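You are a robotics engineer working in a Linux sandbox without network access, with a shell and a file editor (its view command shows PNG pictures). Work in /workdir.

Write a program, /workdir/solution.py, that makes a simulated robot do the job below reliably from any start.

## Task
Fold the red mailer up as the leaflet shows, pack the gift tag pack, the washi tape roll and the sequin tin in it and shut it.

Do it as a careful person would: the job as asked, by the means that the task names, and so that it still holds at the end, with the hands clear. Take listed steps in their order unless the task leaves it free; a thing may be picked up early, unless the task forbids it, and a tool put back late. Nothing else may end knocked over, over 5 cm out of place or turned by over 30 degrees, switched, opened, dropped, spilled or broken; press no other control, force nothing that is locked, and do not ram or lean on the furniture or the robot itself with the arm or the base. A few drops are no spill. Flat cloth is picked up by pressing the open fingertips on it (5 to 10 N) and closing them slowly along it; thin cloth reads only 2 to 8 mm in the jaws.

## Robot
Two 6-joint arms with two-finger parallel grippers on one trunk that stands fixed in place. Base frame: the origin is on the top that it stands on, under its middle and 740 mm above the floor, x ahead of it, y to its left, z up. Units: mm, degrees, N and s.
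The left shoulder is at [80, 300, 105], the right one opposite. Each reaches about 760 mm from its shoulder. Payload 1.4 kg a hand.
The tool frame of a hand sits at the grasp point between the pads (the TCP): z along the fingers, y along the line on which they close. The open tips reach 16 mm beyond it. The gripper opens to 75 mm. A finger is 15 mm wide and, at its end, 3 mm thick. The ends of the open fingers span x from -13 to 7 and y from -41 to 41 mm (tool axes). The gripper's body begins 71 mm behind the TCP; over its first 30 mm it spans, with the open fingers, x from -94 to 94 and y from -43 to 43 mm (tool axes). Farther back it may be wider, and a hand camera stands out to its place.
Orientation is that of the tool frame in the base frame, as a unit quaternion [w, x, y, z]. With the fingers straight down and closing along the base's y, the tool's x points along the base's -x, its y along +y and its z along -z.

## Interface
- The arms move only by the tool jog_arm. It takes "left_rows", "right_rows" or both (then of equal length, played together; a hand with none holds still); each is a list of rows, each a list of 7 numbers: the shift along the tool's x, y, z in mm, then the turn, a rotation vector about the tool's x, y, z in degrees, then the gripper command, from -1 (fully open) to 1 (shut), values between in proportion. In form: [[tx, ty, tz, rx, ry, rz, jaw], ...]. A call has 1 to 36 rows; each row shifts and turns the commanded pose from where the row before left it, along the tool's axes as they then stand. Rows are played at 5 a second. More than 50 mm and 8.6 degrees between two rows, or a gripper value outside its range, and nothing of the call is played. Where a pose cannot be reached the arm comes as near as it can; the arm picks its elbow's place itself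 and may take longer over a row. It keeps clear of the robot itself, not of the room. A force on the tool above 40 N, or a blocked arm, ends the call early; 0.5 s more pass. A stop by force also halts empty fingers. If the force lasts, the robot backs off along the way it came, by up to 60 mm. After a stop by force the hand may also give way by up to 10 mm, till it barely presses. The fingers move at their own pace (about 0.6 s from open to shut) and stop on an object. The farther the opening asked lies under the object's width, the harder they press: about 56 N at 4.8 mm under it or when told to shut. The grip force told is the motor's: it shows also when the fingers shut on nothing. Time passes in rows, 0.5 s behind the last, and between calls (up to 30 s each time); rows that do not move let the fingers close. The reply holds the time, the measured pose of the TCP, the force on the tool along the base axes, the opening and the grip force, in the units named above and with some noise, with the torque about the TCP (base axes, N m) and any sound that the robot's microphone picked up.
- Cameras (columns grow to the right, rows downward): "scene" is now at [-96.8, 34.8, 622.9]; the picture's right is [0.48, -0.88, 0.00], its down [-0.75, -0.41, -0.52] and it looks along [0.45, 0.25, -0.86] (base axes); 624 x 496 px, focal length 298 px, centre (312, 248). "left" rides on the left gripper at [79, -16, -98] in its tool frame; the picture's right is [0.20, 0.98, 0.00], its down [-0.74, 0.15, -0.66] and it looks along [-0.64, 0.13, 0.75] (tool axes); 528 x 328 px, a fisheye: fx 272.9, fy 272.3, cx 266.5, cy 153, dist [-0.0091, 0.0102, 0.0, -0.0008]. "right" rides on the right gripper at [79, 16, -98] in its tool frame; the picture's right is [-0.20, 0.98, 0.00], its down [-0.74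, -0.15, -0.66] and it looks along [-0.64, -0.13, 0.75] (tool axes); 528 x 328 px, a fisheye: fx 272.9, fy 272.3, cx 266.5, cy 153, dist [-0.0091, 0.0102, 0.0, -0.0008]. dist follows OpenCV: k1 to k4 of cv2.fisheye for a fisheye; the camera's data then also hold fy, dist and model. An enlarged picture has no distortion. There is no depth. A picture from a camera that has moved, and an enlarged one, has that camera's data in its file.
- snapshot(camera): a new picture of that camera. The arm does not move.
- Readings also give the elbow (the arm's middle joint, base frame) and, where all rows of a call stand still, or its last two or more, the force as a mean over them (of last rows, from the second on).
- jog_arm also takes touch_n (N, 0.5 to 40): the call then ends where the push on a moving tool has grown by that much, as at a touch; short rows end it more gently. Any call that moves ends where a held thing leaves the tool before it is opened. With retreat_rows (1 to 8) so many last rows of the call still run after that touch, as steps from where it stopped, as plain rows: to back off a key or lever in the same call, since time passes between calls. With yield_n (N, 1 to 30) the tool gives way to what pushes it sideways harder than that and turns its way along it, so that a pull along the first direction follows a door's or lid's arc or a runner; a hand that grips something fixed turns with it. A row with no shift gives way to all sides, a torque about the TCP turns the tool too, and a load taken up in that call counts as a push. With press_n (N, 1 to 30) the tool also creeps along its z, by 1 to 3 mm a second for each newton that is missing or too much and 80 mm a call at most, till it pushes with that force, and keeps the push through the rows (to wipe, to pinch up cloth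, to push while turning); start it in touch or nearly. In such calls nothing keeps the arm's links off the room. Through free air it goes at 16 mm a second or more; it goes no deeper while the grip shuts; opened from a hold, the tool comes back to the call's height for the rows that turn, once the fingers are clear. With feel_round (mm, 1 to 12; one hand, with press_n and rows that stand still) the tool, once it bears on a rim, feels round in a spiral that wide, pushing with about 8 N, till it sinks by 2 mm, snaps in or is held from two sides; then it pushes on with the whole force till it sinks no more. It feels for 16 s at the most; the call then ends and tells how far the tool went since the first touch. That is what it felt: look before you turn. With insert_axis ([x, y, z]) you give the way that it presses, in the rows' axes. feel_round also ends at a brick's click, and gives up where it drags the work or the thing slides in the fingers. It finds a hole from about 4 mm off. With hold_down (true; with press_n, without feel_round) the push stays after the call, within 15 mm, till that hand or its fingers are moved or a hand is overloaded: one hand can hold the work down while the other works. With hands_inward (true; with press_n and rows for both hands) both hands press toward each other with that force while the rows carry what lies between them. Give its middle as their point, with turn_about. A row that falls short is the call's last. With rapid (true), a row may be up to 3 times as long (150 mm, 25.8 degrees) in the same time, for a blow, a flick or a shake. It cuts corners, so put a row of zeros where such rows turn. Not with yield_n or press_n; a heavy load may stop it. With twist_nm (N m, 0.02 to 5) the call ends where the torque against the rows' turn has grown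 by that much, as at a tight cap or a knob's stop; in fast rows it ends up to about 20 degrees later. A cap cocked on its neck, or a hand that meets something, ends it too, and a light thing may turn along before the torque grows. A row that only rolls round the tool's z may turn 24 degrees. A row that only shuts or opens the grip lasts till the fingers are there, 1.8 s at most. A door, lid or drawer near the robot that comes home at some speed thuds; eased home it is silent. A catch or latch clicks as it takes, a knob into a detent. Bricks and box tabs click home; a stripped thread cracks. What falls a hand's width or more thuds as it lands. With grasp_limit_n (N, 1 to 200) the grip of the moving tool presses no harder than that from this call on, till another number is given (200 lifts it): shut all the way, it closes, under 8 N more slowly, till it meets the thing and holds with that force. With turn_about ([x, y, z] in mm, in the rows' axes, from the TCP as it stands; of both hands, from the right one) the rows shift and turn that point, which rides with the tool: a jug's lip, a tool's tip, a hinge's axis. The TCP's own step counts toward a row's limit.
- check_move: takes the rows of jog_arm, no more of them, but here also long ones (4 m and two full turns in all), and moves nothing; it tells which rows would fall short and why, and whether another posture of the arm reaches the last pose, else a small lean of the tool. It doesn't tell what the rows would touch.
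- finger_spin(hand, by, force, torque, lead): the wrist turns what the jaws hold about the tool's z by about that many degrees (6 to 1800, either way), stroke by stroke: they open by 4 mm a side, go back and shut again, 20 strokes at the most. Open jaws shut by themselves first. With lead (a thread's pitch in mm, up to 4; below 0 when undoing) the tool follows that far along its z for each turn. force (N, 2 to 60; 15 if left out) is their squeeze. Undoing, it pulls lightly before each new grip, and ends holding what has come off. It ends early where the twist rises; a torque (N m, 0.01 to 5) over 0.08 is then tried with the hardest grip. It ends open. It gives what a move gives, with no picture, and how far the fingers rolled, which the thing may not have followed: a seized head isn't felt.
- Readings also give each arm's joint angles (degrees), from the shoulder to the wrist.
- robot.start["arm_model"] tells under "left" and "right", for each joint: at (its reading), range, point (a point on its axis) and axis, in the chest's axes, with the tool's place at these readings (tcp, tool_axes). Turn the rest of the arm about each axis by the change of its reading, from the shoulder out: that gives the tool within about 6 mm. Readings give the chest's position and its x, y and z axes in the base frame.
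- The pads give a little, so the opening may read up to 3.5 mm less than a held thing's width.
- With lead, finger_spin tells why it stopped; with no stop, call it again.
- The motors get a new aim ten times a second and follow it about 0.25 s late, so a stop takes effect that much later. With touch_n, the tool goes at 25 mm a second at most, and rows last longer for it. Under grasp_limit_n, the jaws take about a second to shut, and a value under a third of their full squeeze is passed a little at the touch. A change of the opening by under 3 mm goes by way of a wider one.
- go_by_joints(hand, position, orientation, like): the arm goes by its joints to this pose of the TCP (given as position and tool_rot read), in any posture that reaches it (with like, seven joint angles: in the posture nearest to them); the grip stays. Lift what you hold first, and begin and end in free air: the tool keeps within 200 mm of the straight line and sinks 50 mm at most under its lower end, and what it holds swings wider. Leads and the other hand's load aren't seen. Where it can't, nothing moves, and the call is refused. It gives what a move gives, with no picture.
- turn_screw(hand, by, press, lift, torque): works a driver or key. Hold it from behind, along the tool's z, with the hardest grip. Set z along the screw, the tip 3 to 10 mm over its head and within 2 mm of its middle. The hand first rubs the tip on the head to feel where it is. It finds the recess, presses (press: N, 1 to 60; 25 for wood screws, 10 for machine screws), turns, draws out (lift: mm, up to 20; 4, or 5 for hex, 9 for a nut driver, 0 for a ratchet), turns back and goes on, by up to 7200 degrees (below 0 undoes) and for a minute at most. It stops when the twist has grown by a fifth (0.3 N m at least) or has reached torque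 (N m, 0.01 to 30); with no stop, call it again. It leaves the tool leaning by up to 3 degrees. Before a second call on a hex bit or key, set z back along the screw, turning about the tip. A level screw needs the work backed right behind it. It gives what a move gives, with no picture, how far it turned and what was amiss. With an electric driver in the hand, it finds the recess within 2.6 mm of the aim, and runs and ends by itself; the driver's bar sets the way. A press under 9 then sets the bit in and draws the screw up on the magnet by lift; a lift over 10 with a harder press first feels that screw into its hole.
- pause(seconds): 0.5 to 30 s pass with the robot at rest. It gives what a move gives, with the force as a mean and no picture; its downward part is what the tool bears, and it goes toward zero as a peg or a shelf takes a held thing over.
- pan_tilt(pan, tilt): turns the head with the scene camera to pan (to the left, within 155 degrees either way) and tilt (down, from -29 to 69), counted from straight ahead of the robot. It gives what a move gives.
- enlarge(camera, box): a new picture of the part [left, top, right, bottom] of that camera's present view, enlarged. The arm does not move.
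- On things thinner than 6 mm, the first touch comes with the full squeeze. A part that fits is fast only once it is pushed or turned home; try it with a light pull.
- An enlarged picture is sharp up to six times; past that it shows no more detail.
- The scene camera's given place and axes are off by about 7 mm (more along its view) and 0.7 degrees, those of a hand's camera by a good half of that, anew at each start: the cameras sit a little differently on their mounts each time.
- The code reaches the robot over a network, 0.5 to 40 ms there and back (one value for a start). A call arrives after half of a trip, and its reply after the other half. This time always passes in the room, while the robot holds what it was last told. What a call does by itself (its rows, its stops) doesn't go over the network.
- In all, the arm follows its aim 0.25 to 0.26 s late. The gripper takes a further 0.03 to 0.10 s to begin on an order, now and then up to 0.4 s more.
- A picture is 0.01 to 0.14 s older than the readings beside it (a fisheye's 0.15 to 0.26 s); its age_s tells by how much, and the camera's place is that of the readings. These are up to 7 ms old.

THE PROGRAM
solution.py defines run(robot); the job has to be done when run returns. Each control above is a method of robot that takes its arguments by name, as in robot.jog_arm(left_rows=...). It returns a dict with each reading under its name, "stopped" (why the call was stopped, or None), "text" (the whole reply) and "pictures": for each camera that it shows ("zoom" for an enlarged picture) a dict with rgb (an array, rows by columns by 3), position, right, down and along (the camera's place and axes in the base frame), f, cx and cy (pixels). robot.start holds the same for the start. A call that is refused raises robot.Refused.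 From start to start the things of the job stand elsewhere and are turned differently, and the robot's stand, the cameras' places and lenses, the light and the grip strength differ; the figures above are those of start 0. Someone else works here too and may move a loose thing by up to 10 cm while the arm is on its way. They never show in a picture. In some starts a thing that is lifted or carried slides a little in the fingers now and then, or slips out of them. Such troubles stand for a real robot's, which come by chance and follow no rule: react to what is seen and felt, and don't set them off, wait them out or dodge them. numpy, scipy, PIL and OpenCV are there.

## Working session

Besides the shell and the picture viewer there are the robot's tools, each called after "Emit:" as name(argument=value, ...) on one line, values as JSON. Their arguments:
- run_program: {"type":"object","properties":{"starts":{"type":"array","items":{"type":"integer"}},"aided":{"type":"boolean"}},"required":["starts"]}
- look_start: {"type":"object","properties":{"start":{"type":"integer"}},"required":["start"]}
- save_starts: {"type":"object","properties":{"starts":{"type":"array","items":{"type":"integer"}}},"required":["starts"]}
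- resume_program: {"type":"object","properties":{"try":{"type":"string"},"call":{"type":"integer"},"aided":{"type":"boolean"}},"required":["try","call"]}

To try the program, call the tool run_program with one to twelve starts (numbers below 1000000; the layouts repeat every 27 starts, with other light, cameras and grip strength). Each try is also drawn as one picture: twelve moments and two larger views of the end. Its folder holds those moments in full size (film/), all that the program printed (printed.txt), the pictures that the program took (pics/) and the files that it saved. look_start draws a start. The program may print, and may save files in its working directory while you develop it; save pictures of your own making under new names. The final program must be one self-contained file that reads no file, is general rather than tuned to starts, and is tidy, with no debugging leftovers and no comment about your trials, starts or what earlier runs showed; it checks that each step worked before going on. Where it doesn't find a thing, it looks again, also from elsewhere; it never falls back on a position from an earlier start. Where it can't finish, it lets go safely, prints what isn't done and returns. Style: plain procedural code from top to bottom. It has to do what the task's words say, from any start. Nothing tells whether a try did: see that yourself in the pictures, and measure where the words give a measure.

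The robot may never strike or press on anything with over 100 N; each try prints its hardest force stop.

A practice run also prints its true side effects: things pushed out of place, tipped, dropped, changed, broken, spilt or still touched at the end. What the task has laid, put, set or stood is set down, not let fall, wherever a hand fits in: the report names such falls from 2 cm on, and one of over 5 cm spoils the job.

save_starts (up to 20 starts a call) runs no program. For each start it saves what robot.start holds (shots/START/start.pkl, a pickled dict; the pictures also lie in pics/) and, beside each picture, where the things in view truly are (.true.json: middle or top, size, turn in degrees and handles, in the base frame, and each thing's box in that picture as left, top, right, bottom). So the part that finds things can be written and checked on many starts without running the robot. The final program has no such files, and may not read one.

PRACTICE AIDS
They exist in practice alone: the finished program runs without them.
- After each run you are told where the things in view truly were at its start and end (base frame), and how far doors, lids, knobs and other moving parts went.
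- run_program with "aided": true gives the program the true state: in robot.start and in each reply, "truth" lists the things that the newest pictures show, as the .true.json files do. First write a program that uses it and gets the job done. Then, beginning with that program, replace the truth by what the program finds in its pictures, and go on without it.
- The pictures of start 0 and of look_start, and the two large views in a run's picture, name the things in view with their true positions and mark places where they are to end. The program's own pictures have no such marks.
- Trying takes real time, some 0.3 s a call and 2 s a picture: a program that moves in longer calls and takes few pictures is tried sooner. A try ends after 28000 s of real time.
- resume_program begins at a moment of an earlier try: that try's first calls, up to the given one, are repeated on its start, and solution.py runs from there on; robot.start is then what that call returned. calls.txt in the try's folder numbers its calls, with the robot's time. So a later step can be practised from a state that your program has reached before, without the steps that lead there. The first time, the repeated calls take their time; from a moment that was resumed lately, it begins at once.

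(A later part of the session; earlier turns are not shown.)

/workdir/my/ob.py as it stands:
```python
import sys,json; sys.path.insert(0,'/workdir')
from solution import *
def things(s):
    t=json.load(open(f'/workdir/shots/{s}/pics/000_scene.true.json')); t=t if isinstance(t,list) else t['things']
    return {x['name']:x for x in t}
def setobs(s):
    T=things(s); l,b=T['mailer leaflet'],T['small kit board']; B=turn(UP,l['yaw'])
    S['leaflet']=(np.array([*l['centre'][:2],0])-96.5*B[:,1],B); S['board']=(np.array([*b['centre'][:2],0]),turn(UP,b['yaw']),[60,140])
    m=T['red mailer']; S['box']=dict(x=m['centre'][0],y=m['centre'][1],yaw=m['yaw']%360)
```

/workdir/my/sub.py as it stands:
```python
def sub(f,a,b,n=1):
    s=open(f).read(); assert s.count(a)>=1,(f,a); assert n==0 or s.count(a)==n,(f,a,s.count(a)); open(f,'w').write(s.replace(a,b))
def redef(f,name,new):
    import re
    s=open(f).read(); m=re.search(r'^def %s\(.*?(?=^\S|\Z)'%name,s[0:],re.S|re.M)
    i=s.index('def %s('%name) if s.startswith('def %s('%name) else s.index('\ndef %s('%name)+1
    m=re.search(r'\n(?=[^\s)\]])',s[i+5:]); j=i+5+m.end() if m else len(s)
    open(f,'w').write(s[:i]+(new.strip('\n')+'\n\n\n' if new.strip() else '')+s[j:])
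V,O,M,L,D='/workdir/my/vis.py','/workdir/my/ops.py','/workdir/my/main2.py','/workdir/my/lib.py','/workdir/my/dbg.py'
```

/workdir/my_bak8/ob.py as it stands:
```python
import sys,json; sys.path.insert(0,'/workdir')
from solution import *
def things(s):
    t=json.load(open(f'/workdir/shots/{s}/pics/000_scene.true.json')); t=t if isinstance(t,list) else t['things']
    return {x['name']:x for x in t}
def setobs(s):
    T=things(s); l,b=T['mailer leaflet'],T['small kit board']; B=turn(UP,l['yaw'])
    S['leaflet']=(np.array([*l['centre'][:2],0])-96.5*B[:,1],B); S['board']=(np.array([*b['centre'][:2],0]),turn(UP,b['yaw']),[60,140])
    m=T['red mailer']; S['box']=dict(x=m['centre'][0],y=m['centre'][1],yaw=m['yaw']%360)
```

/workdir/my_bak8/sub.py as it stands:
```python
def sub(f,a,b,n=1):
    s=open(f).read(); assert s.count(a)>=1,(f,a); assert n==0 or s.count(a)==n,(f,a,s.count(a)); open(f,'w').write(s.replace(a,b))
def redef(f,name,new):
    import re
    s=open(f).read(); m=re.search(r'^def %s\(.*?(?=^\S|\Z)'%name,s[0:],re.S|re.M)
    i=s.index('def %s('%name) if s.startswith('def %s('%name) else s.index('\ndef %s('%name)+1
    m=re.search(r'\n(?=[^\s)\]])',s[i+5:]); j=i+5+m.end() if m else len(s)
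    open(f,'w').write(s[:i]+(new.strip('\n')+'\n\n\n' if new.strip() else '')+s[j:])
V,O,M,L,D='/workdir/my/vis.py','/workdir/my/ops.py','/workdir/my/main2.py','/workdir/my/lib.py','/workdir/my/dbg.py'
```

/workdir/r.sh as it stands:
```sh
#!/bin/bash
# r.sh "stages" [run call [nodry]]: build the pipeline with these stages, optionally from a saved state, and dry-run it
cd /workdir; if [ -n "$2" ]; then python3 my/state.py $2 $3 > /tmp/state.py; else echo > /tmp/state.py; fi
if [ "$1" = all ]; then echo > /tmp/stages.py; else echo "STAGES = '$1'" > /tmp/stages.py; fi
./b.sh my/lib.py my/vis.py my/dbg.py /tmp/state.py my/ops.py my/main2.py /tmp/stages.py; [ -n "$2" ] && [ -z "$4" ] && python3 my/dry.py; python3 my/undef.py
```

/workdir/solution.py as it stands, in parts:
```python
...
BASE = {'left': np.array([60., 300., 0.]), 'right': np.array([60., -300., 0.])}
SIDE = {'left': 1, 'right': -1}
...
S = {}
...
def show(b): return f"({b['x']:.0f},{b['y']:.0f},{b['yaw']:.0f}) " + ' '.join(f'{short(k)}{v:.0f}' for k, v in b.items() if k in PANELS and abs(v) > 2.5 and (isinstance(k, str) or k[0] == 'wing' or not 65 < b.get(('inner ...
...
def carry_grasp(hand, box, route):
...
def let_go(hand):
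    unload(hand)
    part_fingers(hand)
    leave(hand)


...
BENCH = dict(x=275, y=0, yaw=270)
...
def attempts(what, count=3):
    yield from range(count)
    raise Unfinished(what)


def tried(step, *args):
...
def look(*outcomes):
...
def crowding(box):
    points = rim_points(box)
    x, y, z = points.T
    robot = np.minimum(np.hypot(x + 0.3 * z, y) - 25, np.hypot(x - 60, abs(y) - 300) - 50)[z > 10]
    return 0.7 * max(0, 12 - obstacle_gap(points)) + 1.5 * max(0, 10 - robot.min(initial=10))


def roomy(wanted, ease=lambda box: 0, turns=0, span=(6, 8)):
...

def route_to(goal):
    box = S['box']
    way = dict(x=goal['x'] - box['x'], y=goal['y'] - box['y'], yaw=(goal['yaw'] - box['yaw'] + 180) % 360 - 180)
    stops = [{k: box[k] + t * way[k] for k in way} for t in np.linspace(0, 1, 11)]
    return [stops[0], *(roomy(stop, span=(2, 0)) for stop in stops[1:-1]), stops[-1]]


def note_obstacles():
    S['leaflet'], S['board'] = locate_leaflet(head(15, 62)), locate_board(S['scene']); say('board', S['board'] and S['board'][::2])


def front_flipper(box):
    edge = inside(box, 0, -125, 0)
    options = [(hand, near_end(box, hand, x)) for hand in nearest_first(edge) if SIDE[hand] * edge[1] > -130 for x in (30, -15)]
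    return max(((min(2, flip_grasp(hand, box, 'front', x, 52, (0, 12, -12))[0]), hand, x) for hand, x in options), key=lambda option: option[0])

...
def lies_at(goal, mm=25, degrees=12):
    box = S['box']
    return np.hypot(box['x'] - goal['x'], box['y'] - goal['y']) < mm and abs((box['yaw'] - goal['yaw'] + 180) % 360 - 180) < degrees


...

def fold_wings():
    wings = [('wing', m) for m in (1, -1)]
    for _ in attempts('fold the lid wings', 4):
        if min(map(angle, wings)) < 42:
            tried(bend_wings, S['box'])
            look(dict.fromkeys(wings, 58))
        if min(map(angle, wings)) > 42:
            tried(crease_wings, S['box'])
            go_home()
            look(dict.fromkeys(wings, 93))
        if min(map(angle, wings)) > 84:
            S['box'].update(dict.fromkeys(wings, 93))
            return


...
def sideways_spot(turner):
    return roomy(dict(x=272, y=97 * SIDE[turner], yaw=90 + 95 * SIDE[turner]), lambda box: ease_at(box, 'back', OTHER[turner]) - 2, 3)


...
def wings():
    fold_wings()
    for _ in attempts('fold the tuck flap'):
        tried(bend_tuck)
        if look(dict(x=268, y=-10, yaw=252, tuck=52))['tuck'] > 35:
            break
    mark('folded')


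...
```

```bash
cd /workdir; cat > /tmp/ed.py <<'EOF'
exec(open('/workdir/my/sub.py').read())
redef(M,'route_to','''
def route_to(goal):
    box = S['box']
    placed = lambda stop: dict(zip(('x', 'y', 'yaw'), stop))
    start = np.array([box['x'], box['y'], box['yaw']])
    way = np.array([goal['x'] - box['x'], goal['y'] - box['y'], (goal['yaw'] - box['yaw'] + 180) % 360 - 180])
    offsets = np.array([*product(range(-60, 61, 10), range(-75, 76, 15), [0])])
    routes, costs = start[None, None], np.zeros(1)
    for t in np.linspace(0, 1, 11)[1:]:
        stops = start + t * way + (offsets if t < 1 else np.zeros((1, 3)))
        total = costs[:, None] + 0.004 * cdist(routes[:, -1], stops) ** 2
        routes = np.concatenate([routes[total.argmin(0)], stops[:, None]], 1)
        costs = total.min(0) + [crowding({**box, 'front': 85, **placed(stop)}) for stop in stops]
    return [placed(stop) for stop in routes[0]]
''')
sub(M,"def fold_wings():\n    wings = [('wing', m) for m in (1, -1)]\n    for _ in attempts('fold the lid wings', 4):\n",
"""def recentre():
    box = S['box']
    hand = 'left' if box['y'] < 0 else 'right'
    if abs(box['y']) > 24 or not lies_at(BENCH, 50, 8):
        if tried(hold_box, box, hand, BENCH):
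            let_go(hand)
        look(BENCH)


def fold_wings():
    wings = [('wing', m) for m in (1, -1)]
    for _ in attempts('fold the lid wings', 4):
        recentre()
""")
sub(M,"look(dict.fromkeys(wings, 58))","look({'lid': 0, **dict.fromkeys(wings, 58)})")
sub(M,"look(dict.fromkeys(wings, 93))","look({'lid': 0, **dict.fromkeys(wings, 93)})")
sub(M,"    for _ in attempts('fold the tuck flap'):\n","    for _ in attempts('fold the tuck flap'):\n        recentre()\n")
EOF
python3 /tmp/ed.py; ./r.sh all; cat > /tmp/rt.py <<'EOF'
import sys,time; sys.path.insert(0,'/workdir/my')
from ob import *
import solution as M
M.say=lambda *a:None
def rep(goal):
    t=time.time(); r=route_to(goal); t=time.time()-t
    print('  goal',show(goal),'%.0f'%goal['cost'],'t%.1f'%t); print('   ',' '.join('(%.0f,%.0f,%.0f):%.0f'%(s['x'],s['y'],s['yaw'],crowding({**S['box'],**s,'front':85})) for s in r))
    print('   ',[(h,round(carry_grasp(h,S['box'],r)[0],1)) for h in BASE])
    S['box'].update(r[-1])
for s,b in [(8,dict(x=204,y=114,yaw=-25,front=21)),(7,dict(x=195,y=140,yaw=-35,front=35)),(1,dict(x=215,y=10,yaw=90,front=35))]:
    setobs(s); S['box']=b; print(s)
    hand='right' if s>1 else 'left'
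    rep(sideways_spot(hand)); S['box'].update(front=40,back=85,lid=-10)
    rep(roomy(dict(x=285, y=55 * SIDE[hand], yaw=90 + 138 * SIDE[hand])))
    rep(roomy(dict(x=280, y=0, yaw=270)))
EOF
python3 /tmp/rt.py
```

```text
8
  goal (218,-91,-12)  10 t0.4
    (204,114,-25):0 (195,94,-24):0 (187,88,-22):0 (188,68,-21):0 (190,47,-20):0 (191,26,-18):0 (182,-9,-17):0 (174,-30,-16):0 (175,-35,-14):0 (177,-56,-13):2 (218,-91,-12):8
    [('left', np.float64(100.2)), ('right', np.float64(116.0))]
  goal (217,5,-48)  4 t0.4
    (218,-91,-12):8 (178,-66,-15):2 (168,-57,-19):0 (178,-47,-22):0 (188,-38,-26):0 (198,-28,-30):0 (197,-18,-33):0 (207,-9,-37):0 (217,1,-41):0 (217,10,-44):0 (217,5,-48):0
    [('left', np.float64(24.2)), ('right', np.float64(115.9))]
  goal (272,26,270)  1 t0.4
    (217,5,-48):0 (222,7,-52):0 (228,9,-56):1 (234,11,-61):0 (239,13,-65):0 (244,16,-69):0 (250,18,-73):0 (256,20,-77):0 (261,22,-82):0 (266,24,-86):0 (272,26,-90):0
    [('left', np.float64(115.2)), ('right', np.float64(116.0))]
7
  goal (272,-111,-8)  1 t0.4
    (195,140,-35):0 (193,115,-32):0 (190,90,-30):0 (188,65,-27):0 (186,40,-24):0 (194,14,-22):0 (191,-11,-19):0 (199,-51,-16):1 (217,-76,-13):0 (244,-101,-11):0 (272,-111,-8):0
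    [('left', np.float64(71.5)), ('right', np.float64(116.0))]
  goal (285,-27,-48)  1 t0.4
    (272,-111,-8):0 (273,-103,-12):0 (275,-94,-16):0 (276,-86,-20):0 (277,-77,-24):0 (278,-69,-28):0 (280,-61,-32):0 (281,-52,-36):0 (282,-44,-40):0 (284,-35,-44):0 (285,-27,-48):0
    [('left', np.float64(30.2)), ('right', np.float64(116.0))]
  goal (280,0,270)  0 t0.4
    (285,-27,-48):0 (284,-9,-52):0 (284,-7,-56):0 (284,-4,-61):0 (283,-1,-65):0 (282,2,-69):0 (282,4,-73):0 (282,7,-77):0 (281,10,-82):0 (280,12,-86):0 (280,0,-90):0
    [('left', np.float64(116.0)), ('right', np.float64(116.0))]Traceback (most recent call last):
  File "/tmp/rt.py", line 11, in <module>
    setobs(s); S['box']=b; print(s)
    ~~~~~~^^^
  File "/workdir/my/ob.py", line 7, in setobs
    T=things(s); l,b=T['mailer leaflet'],T['small kit board']; B=turn(UP,l['yaw'])
                     ~^^^^^^^^^^^^^^^^^^
KeyError: 'mailer leaflet'
```

```bash
cd /workdir && cat r.sh && ./r.sh all && wc -l solution.py my/*.py && (time python3 my/dry.py 66) 2>&1 | tail -15
```

```text
#!/bin/bash
# r.sh "stages" [run call [nodry]]: build the pipeline with these stages, optionally from a saved state, and dry-run it
cd /workdir; if [ -n "$2" ]; then python3 my/state.py $2 $3 > /tmp/state.py; else echo > /tmp/state.py; fi
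if [ "$1" = all ]; then echo > /tmp/stages.py; else echo "STAGES = '$1'" > /tmp/stages.py; fi
./b.sh my/lib.py my/vis.py my/dbg.py /tmp/state.py my/ops.py my/main2.py /tmp/stages.py; [ -n "$2" ] && [ -z "$4" ] && python3 my/dry.py; python3 my/undef.py
  2167 solution.py
     9 my/an.py
    26 my/c1.py
    69 my/cal.py
    48 my/cal2.py
     9 my/cal3.py
    53 my/cal4.py
    35 my/cal5.py
    34 my/cm.py
    73 my/dbg.py
    89 my/dry.py
    12 my/e10.py
     8 my/e11.py
    15 my/e12.py
    10 my/e13.py
     5 my/e14.py
     6 my/e15.py
     6 my/e16.py
     4 my/e17.py
     4 my/e18.py
    15 my/e19.py
    28 my/e20.py
    26 my/e21.py
    13 my/e22.py
     8 my/e23.py
    16 my/e24.py
    10 my/e25.py
    12 my/e26.py
    22 my/e27.py
    16 my/e7.py
    21 my/e8.py
    15 my/e9.py
    71 my/fe.py
    15 my/fl.py
    95 my/geo.py
    14 my/it1.py
    22 my/it2.py
    12 my/it3.py
    24 my/kin.py
     8 my/lg.py
   401 my/lib.py
    13 my/lk.py
   133 my/main1.py
   533 my/main2.py
    16 my/mo.py
    20 my/mont.py
    12 my/mv.py
     9 my/ob.py
   766 my/ops.py
    22 my/packsearch.py
    29 my/pr1.py
    27 my/pr2.py
    19 my/pr3.py
    26 my/probe.py
    66 my/rec.py
    23 my/rect.py
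     9 my/sd.py
    12 my/state.py
    13 my/stiff.py
     9 my/sub.py
     7 my/sum.py
    41 my/t.py
     9 my/tk.py
    38 my/tk1.py
    15 my/top.py
    14 my/tv.py
     7 my/undef.py
    20 my/v1.py
    51 my/views.py
   392 my/vis.py
  5897 total
ROOMY (272,97,185)  [-112.  -100.     1.5] 43
ROOMY (272,-97,-5)  [ -12.  -160.    13.5] 41
NOT DONE no room
calls 0 rows 0

real	0m4.480s
user	0m4.644s
sys	0m0.024s
```

```bash
cd /workdir && cat my/lib.py
```

```text
import re
from contextlib import suppress
from itertools import product, takewhile

import cv2
import numpy as np
from scipy.ndimage import map_coordinates
from scipy.optimize import least_squares
from scipy.spatial.distance import cdist
from scipy.spatial.transform import Rotation as Rot
UP = np.array([0., 0., 1.])
BASE = {'left': np.array([60., 300., 0.]), 'right': np.array([60., -300., 0.])}
SIDE = {'left': 1, 'right': -1}
OTHER = {'left': 'right', 'right': 'left'}
LIMITS = np.array([[-148, 148], [-88, 118], [2, 175], [-88, 88], [-88, 88], [-118, 118]], float)
STIFF = np.array([80., 80, 60, 10, 12, 10]) * 1000
SAG = np.array([0, 0.45 / 400, 0.4 / 400, 0.35 / 100, 0.8 / 100, 0])
USUAL_ERROR = np.array([0, 0, 0, 0, 0, 0, 0, 0, 0, 0, -0.7, -0.6, 0, 0, 0, 0, 0, 0])
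ERROR_SPREAD = np.array([1, 1, 1, 2, 2, 2.5, 4, 4, 2, 0.3, 0.3, 0.4, 4, 4, 4, 0.4, 0.4, 0.4])
TIP = np.array([-1., 0, 15.])
GRIPPER = [(x, k * y, z) for k in (-1, 0, 1) for x, y, z in [(0, 6, 14), (-37, 10, -15), (-95, 25, -57), (-95, 45, -72), (-95, 45, -100),
                                                            (-45, 48, -75), (5, 48, -75), (-66, 22, -195), (-22, 22, -195)]]
HULL = {hand: np.array(GRIPPER + [(x, -m * y, -98) for x in (62, 96) for y in (0, 32)]) for hand, m in SIDE.items()}
S = {}


class Setback(Exception):
    pass


class Unfinished(Exception):
    pass


def unit(v):
    v = np.asarray(v, float)
    return v / np.sqrt(v @ v)


def rotation(degrees):
    return cv2.Rodrigues(np.radians(np.asarray(degrees, float)))[0]


def turn(axis, deg):
    return rotation(unit(axis) * deg)


def cross(a, b):
    return np.array([a[1] * b[2] - a[2] * b[1], a[2] * b[0] - a[0] * b[2], a[0] * b[1] - a[1] * b[0]])


def frame(z, x):
    z = unit(z)
    x = unit(np.asarray(x, float) - z * np.dot(x, z))
    return np.column_stack([x, cross(z, x), z])


def ik(hand, P, R):
    W = P - 166.3 * R[:, 2] - 44 * R[:, 0] - BASE[hand]
    az = np.arctan2(W[1], W[0])
    r = np.array([np.cos(az), np.sin(az), 0])
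    n = cross(UP, r)
    side = np.arcsin(np.clip(R[:, 2] @ n, -1, 1))
    pitch = np.arctan2(R[:, 2] @ r, R[2, 2]) % (2 * np.pi)
    u, v = W @ r - 20 - 74 * np.sin(pitch), W[2] - 105 - 74 * np.cos(pitch)
    c = (u * u + v * v - 264 ** 2 - 252.2 ** 2) / (2 * 264 * 252.2)
    e = np.arccos(np.clip(c, -1, 1))
    sh = np.arctan2(u, v) - np.arctan2(252.2 * np.sin(e), 264 + 252.2 * np.cos(e))
    el = e + np.radians(13.76)
    x0 = r * np.cos(pitch) - UP * np.sin(pitch)
    roll = np.arctan2(cross(x0, R[:, 0]) @ R[:, 2], x0 @ R[:, 0])
    q = np.degrees([az, sh, el, pitch - sh - el, side, roll])
    slack = min((q - LIMITS[:, 0]).min(), (LIMITS[:, 1] - q).min(), np.degrees(e) - 12 if c < 1 else -12 - 100 * (c - 1))
    return q, slack


def chain(hand, q):
    az, sh, el, wr, side, roll = np.radians(q)
    r = np.array([np.cos(az), np.sin(az), 0])
    n = cross(UP, r)
    along = lambda a: r * np.sin(a) + UP * np.cos(a)
    pitch = sh + el + wr
    shoulder = BASE[hand] + 20 * r + 105 * UP
    elbow = shoulder + 264 * along(sh)
    wrist = elbow + 252.2 * along(sh + el - np.radians(13.76))
    W = wrist + 74 * along(pitch)
    z = along(pitch) * np.cos(side) + n * np.sin(side)
    R = frame(z, turn(z, np.degrees(roll)) @ along(pitch + np.pi / 2))
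    return W + 166.3 * z + 44 * R[:, 0], R, [BASE[hand], shoulder, elbow, wrist, W, W], [UP, n, n, n, -along(pitch + np.pi / 2), z]


def fk(hand, q):
    return chain(hand, q)[:2]


def clearance(hand, P, R):
    base, shoulder, elbow = chain(hand, ik(hand, P, R)[0])[2][:3]
    gaps = []
    for part, radius in [((83, -20 * SIDE[hand], -114), 11), ((-37, 0, -77), 68), ((-10, 0, -10), 40)]:
        for a, b, thickness in [(shoulder, elbow, 50), (base, base + 95 * UP, 66)]:
            p, d = P + R @ part - a, b - a
            gaps.append(np.linalg.norm(p - np.clip(p @ d / (d @ d), 0, 1) * d) - radius - thickness)
    return min(gaps)


def room(hand, P, R):
    return min(ik(hand, P, R)[1], (clearance(hand, P, R) - 15) / 3)


def obstacle_gap(points):
    gaps = [100]
    if S.get('leaflet'):
        u, v, z = ((points - S['leaflet'][0]) @ S['leaflet'][1]).T
        gaps.append(np.max([abs(u) - 210, 0.47 * z - 0.88 * v, z - 265], 0).min())
    if S.get('board'):
        centre, B, half = S['board']
        u, v, z = abs((points - centre) @ B).T
        inner = np.maximum(u - half[0], v - half[1])
        gaps.append(np.minimum(np.maximum(inner, 10 * (z - 5)) + 10, np.maximum(inner + 22, 3 * (z - 15))).min())
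    return min(gaps)


def leeway(hand, P, R):
    points = P + HULL[hand] @ R.T
    x, y, z = points.T
    pole, other_arm = np.hypot(x + 0.3 * z, y).min() - 75, np.hypot(x - 60, y + 300 * SIDE[hand]).min() - 62
    return min(room(hand, P, R), (min(obstacle_gap(points), pole, other_arm) - 12) / 3)


def spaced(hand, P, R):
    out = unit((P - BASE[hand]) * [1, 1, 0])
    for _ in range(12):
        if clearance(hand, P, R) < 30:
            P = P + 8 * out
    return P, R


def torques(hand, q, point, F):
    P, R, joints, axes = chain(hand, q)
    return np.array([axis @ cross(P + R @ point - joint, F) for joint, axis in zip(joints, axes)])


def sagged(hand, q):
    return q + SAG * torques(hand, q, np.array([-35, 0, -110]), -UP)


def corrected(hand, q, error):
    P, R = fk(hand, q + error[:6])
    Q = rotation([error[9], error[10], 0])
    return BASE[hand] + error[6:9] + (1 + error[11] / 100) * Q @ (P - BASE[hand]), Q @ R


def true_pose(hand, P, R):
    return corrected(hand, sagged(hand, ik(hand, P, R)[0]), S['error'][hand])


def motor_pose(hand, P, R):
    p, Q = P, R
    for _ in range(3):
        got, turned = true_pose(hand, p, Q) if ik(hand, p, Q)[1] > -12 else (P, R)
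        p, Q = p + P - got, R @ turned.T @ Q
    q, slack = ik(hand, p, Q)
    return (p, Q) if slack > 0 else fk(hand, np.clip(q, *LIMITS.T))


def note(r):
    S['last'] = r
    S['clicks'] = S.get('clicks', 0) + str(r.get('heard')).count('click')
    return r


def wait(seconds):
    note(S['robot'].pause(seconds=seconds))


def reading(hand):
    r = S['last']
    w, x, y, z = r[hand + '_tool_rot']
    return np.array(r[hand + '_position'], float), Rot.from_quat([x, y, z, w]).as_matrix()


def measured(hand):
    return true_pose(hand, *reading(hand))


def force(hand):
    return np.array(S['last'][hand + '_ft_force'])


def sync(hand):
    S['cmd'][hand] = measured(hand)


def begin(robot):
    S.update(robot=robot, last=robot.start, cmd={}, jaw={}, error=dict(scene=np.zeros(6), left=USUAL_ERROR, right=USUAL_ERROR))
    for h in BASE:
        sync(h)
        S['jaw'][h] = 1 - 2 * min(robot.start[h + '_width'], 75) / 75
        if S['jaw'][h] > 0.9: S['jaw'][h] = 1
        if S['jaw'][h] < -0.97: S['jaw'][h] = -1


def blend(R0, R1, t):
    return R0 @ Rot.from_rotvec(t * Rot.from_matrix(R0.T @ R1).as_rotvec()).as_matrix()


def between(a, b, t):
    return a[0] + t * (b[0] - a[0]), blend(a[1], b[1], t)


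def dense(start, poses, step, ang=7.0):
    out = []
    for a, b in zip([start, *poses], poses):
        turned = np.degrees(Rot.from_matrix(a[1].T @ b[1]).magnitude())
        n = int(max(1, np.ceil(max(np.linalg.norm(b[0] - a[0]) / step, turned / ang) - 1e-6)))
        out += [between(a, b, k / n) for k in range(1, n + 1)]
    return out


def play(paths, jaws=None, resumes=5, **opts):
    S['jaw'].update(jaws or {})
    for h, path in paths.items():
        sl = [ik(h, *p)[1] for p in path]
        if min(sl) < 0: say('UNREACH', h, int(np.argmin(sl)), len(sl), ik(h, *path[int(np.argmin(sl))]))
    count = min(36, max(map(len, paths.values())))
    rows, before = {h + '_rows': [] for h in paths}, dict(S['cmd'])
    for h, path in paths.items():
        P0, R0 = motor_pose(h, *S['cmd'][h])
        for k in range(count):
            S['cmd'][h] = path[min(k, len(path) - 1)]
            P, R = motor_pose(h, *S['cmd'][h])
            row = np.r_[R0.T @ (P - P0), Rot.from_matrix(R0.T @ R).as_rotvec(degrees=True)]
            row /= max(1, np.linalg.norm(row[:3]) / 49.5, np.linalg.norm(row[3:]) / 8.55)
            rows[h + '_rows'].append([*row.tolist(), float(S['jaw'][h])])
            P0, R0 = P0 + R0 @ row[:3], R0 @ rotation(row[3:])
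    try:
        r = note(S['robot'].jog_arm(**rows, **opts))
    except S['robot'].Refused as refusal:
        S['cmd'].update(before)
        raise Setback(refusal)
    short = {h: re.search(r'row (\d+).*short by ([\d.]+)', r[key]) for h in paths for key in r if key.startswith(h + ' hand out of reach')}
    if r['stopped']:
        row = re.search(r'row (\d+) \((\w+) hand', r['stopped'])
        harmless = row and ('left the tool' in r['stopped'] or row[2] not in paths)
        paths = {h: paths.get(h, [S['cmd'][h]]) for h in BASE}
        for h in BASE:
            sync(h)
        if not (harmless and resumes):
            raise Setback(r['stopped'])
        return play({h: dense(S['cmd'][h], path[int(row[1]) - 1:] or path[-1:], 30) for h, path in paths.items()}, None, resumes - 1, **opts)
    if short:
        count = min(int(row[1]) for row in short.values())
        S['cmd'].update({h: measured(h) if h in short else path[:count][-1] for h, path in paths.items()})
        if not resumes or max(float(row[2]) for row in short.values()) > 30:
            raise Setback('out of reach')
    rest = {h: dense(S['cmd'][h], path[count:], 46, 8.3) for h, path in paths.items() if path[count:]}
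    return play(rest, None, resumes - bool(short), **opts) if rest else r


def move(hand, poses, step=30, jaw=None, **opts):
    return play({hand: dense(S['cmd'][hand], poses, step)}, None if jaw is None else {hand: jaw}, **opts)


def shift(hand, d, step=30, **opts):
    P, R = S['cmd'][hand]
    return move(hand, [(P + np.asarray(d, float), R)], step, **opts)


def grip(hand, jaw, rows=3, **opts):
    return play({hand: [S['cmd'][hand]] * rows}, {hand: jaw}, **opts)


def joint_path(hand, P, R, start=None):
    start = start or S['cmd'][hand]
    q0, q1 = ik(hand, *start)[0], ik(hand, P, R)[0]
    n = int(max(2, np.abs(q1 - q0).max() / 5))
    lowest = min(P[2], start[0][2])
    stations = [fk(hand, q0 + (q1 - q0) * k / n) for k in range(1, n)]
    return dense(start, [spaced(hand, np.r_[p[:2], max(p[2], lowest)], Q) for p, Q in stations] + [(P, R)], 44, 8.0)


def swing(hand, P, R, jaw=None):
    return play({hand: joint_path(hand, np.asarray(P, float), R)}, None if jaw is None else {hand: jaw})


def settle(hand, tol=1.0, tries=3):
    goal = S['cmd'][hand]
    for _ in range(tries):
        sync(hand)
        if np.linalg.norm(S['cmd'][hand][0] - goal[0]) < tol:
            break
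        move(hand, [goal, goal])
    S['cmd'][hand] = goal


def settle_both():
    goal = dict(S['cmd'])
    for hand in BASE:
        sync(hand)
    both(goal.get, goal.get)


def pose_at(hand, p, R, F=None, tip=TIP):
    P = np.asarray(p, float) - R @ tip
    if F is None:
        return P, R
    q = ik(hand, P, R)[0]
    return fk(hand, q + np.degrees(torques(hand, q, tip, F) / STIFF))


def leaning(hand, p, tilt, roll=0):
    r = unit((np.asarray(p) - BASE[hand]) * [1, 1, 0])
    z = -UP * np.cos(np.radians(tilt)) + r * np.sin(np.radians(tilt))
    return frame(z, turn(z, roll) @ -r)


def both(*stations, step=30, jaw=None, **opts):
    paths, at = {h: [] for h in BASE}, dict(S['cmd'])
    for station in stations:
        goal = {h: station(h) for h in BASE}
        n = max(len(dense(at[h], [goal[h]], step)) for h in BASE)
        for h in BASE:
            paths[h] += [between(at[h], goal[h], k / n) for k in range(1, n + 1)]
        at = goal
    return play(paths, None if jaw is None else dict.fromkeys(BASE, jaw), **opts)


def panel_table():
    span = lambda x, y0, y1: [(-x, y0), (x, y0), (x, y1), (-x, y1)]
    table = {'floor': (None, 0, (0, 0), span(98.3, -61.5, 61.5)),
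             'front': ('floor', 61.5, (0, -1), span(95, -125.5, -61.5)),
             'back': ('floor', 61.5, (0, 1), span(95, 61.5, 126.5)),
             'lid': ('back', 126.5, (0, 1), span(87, 126.5, 245.7)),
             'tuck': ('lid', 245.7, (0, 1), [(-81, 245.7), (81, 245.7), (81, 286), (76, 298), (64, 304), (-64, 304), (-76, 298), (-81, 286)])}
    for s in (1, -1):
        side = lambda points, t=1: [(s * x, t * y) for x, y in points]
        ear = [(95, 64), (150.5, 64), (150.5, 108), (125, 122), (95, 124)]
        table.update({('front ear', s): ('front', 95, (s, 0), side(ear, -1)),
                      ('back ear', s): ('back', 95, (s, 0), side(ear)),
                      ('wing', s): ('lid', 87, (s, 0), side([(87, 127), (105, 133), (125, 152), (141, 177), (141, 219), (87, 239)])),
                      ('outer', s): ('floor', 98.3, (s, 0), side([(98.3, -61.5), (163.3, -61.5), (163.3, 61.5), (98.3, 61.5)])),
                      ('top', s): (('outer', s), 163.3, (s, 0), side([(163.3, -58), (170.1, -58), (170.1, 58), (163.3, 58)])),
                      ('inner', s): (('top', s), 170.1, (s, 0), side([(170.1, -58), (231, -55.5), (231, 55.5), (170.1, 58)]))})
    return {k: (parent, at, np.array([*d, 0.]), np.array([(x, y, 1.5) for x, y in outline])) for k, (parent, at, d, outline) in table.items()}


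PANELS = panel_table()


def twist(point, axis):
    K = np.zeros((4, 4))
    K[:3, :3] = np.cross(np.eye(3), axis)
    K[:3, 3] = cross(point, axis)
    return K


HINGES = {name: twist(d * at + 1.5 * UP, cross(d, UP) if parent else UP) for name, (parent, at, d, _) in PANELS.items()}


def fold(box):
    placed = {}
    for name, (parent, *_) in PANELS.items():
        K, angle = HINGES[name], np.radians(box.get(name, 0) if parent else box['yaw'])
        M = np.eye(4) + np.multiply.outer(np.sin(angle), K) + np.multiply.outer(1 - np.cos(angle), K @ K)
        if not parent:
            M[..., 0, 3], M[..., 1, 3] = box['x'], box['y']
        placed[name] = placed[parent] @ M if parent else M
    return {name: (M[..., :3, :3], M[..., :3, 3]) for name, M in placed.items()}


def on(box, name, x, y, z=1.5):
    R, t = fold(box)[name]
    return t + R @ np.array([x, y, z], float)


def tool(hand, p, z, y):
    z = unit(z)
    return max((frame(z, cross(s * np.asarray(y, float), z)) for s in (1, -1)), key=lambda R: ik(hand, *pose_at(hand, p, R))[1])


def lean(d, deg):
    return -UP * np.cos(np.radians(deg)) + unit(d) * np.sin(np.radians(deg))


def tip_of(hand, tip=TIP):
    P, R = measured(hand)
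    return P + R @ tip


def press(hand, p, R, newtons, aside=0):
    move(hand, [pose_at(hand, p + 12 * UP, R)], step=20)
    settle(hand, tries=1)
    move(hand, [pose_at(hand, p, R), pose_at(hand, p, R, -4 * UP)], step=8)
    p = tip_of(hand)
    move(hand, [pose_at(hand, p, R, -newtons * UP), pose_at(hand, p, R, aside - newtons * UP)], step=12)
    S['held', hand] = p, R


def unpress(hand, rise=40):
    p, R = tip_of(hand), S.pop(('held', hand))[1]
    move(hand, [pose_at(hand, p, R), pose_at(hand, p + rise * UP, R)], step=15)
```

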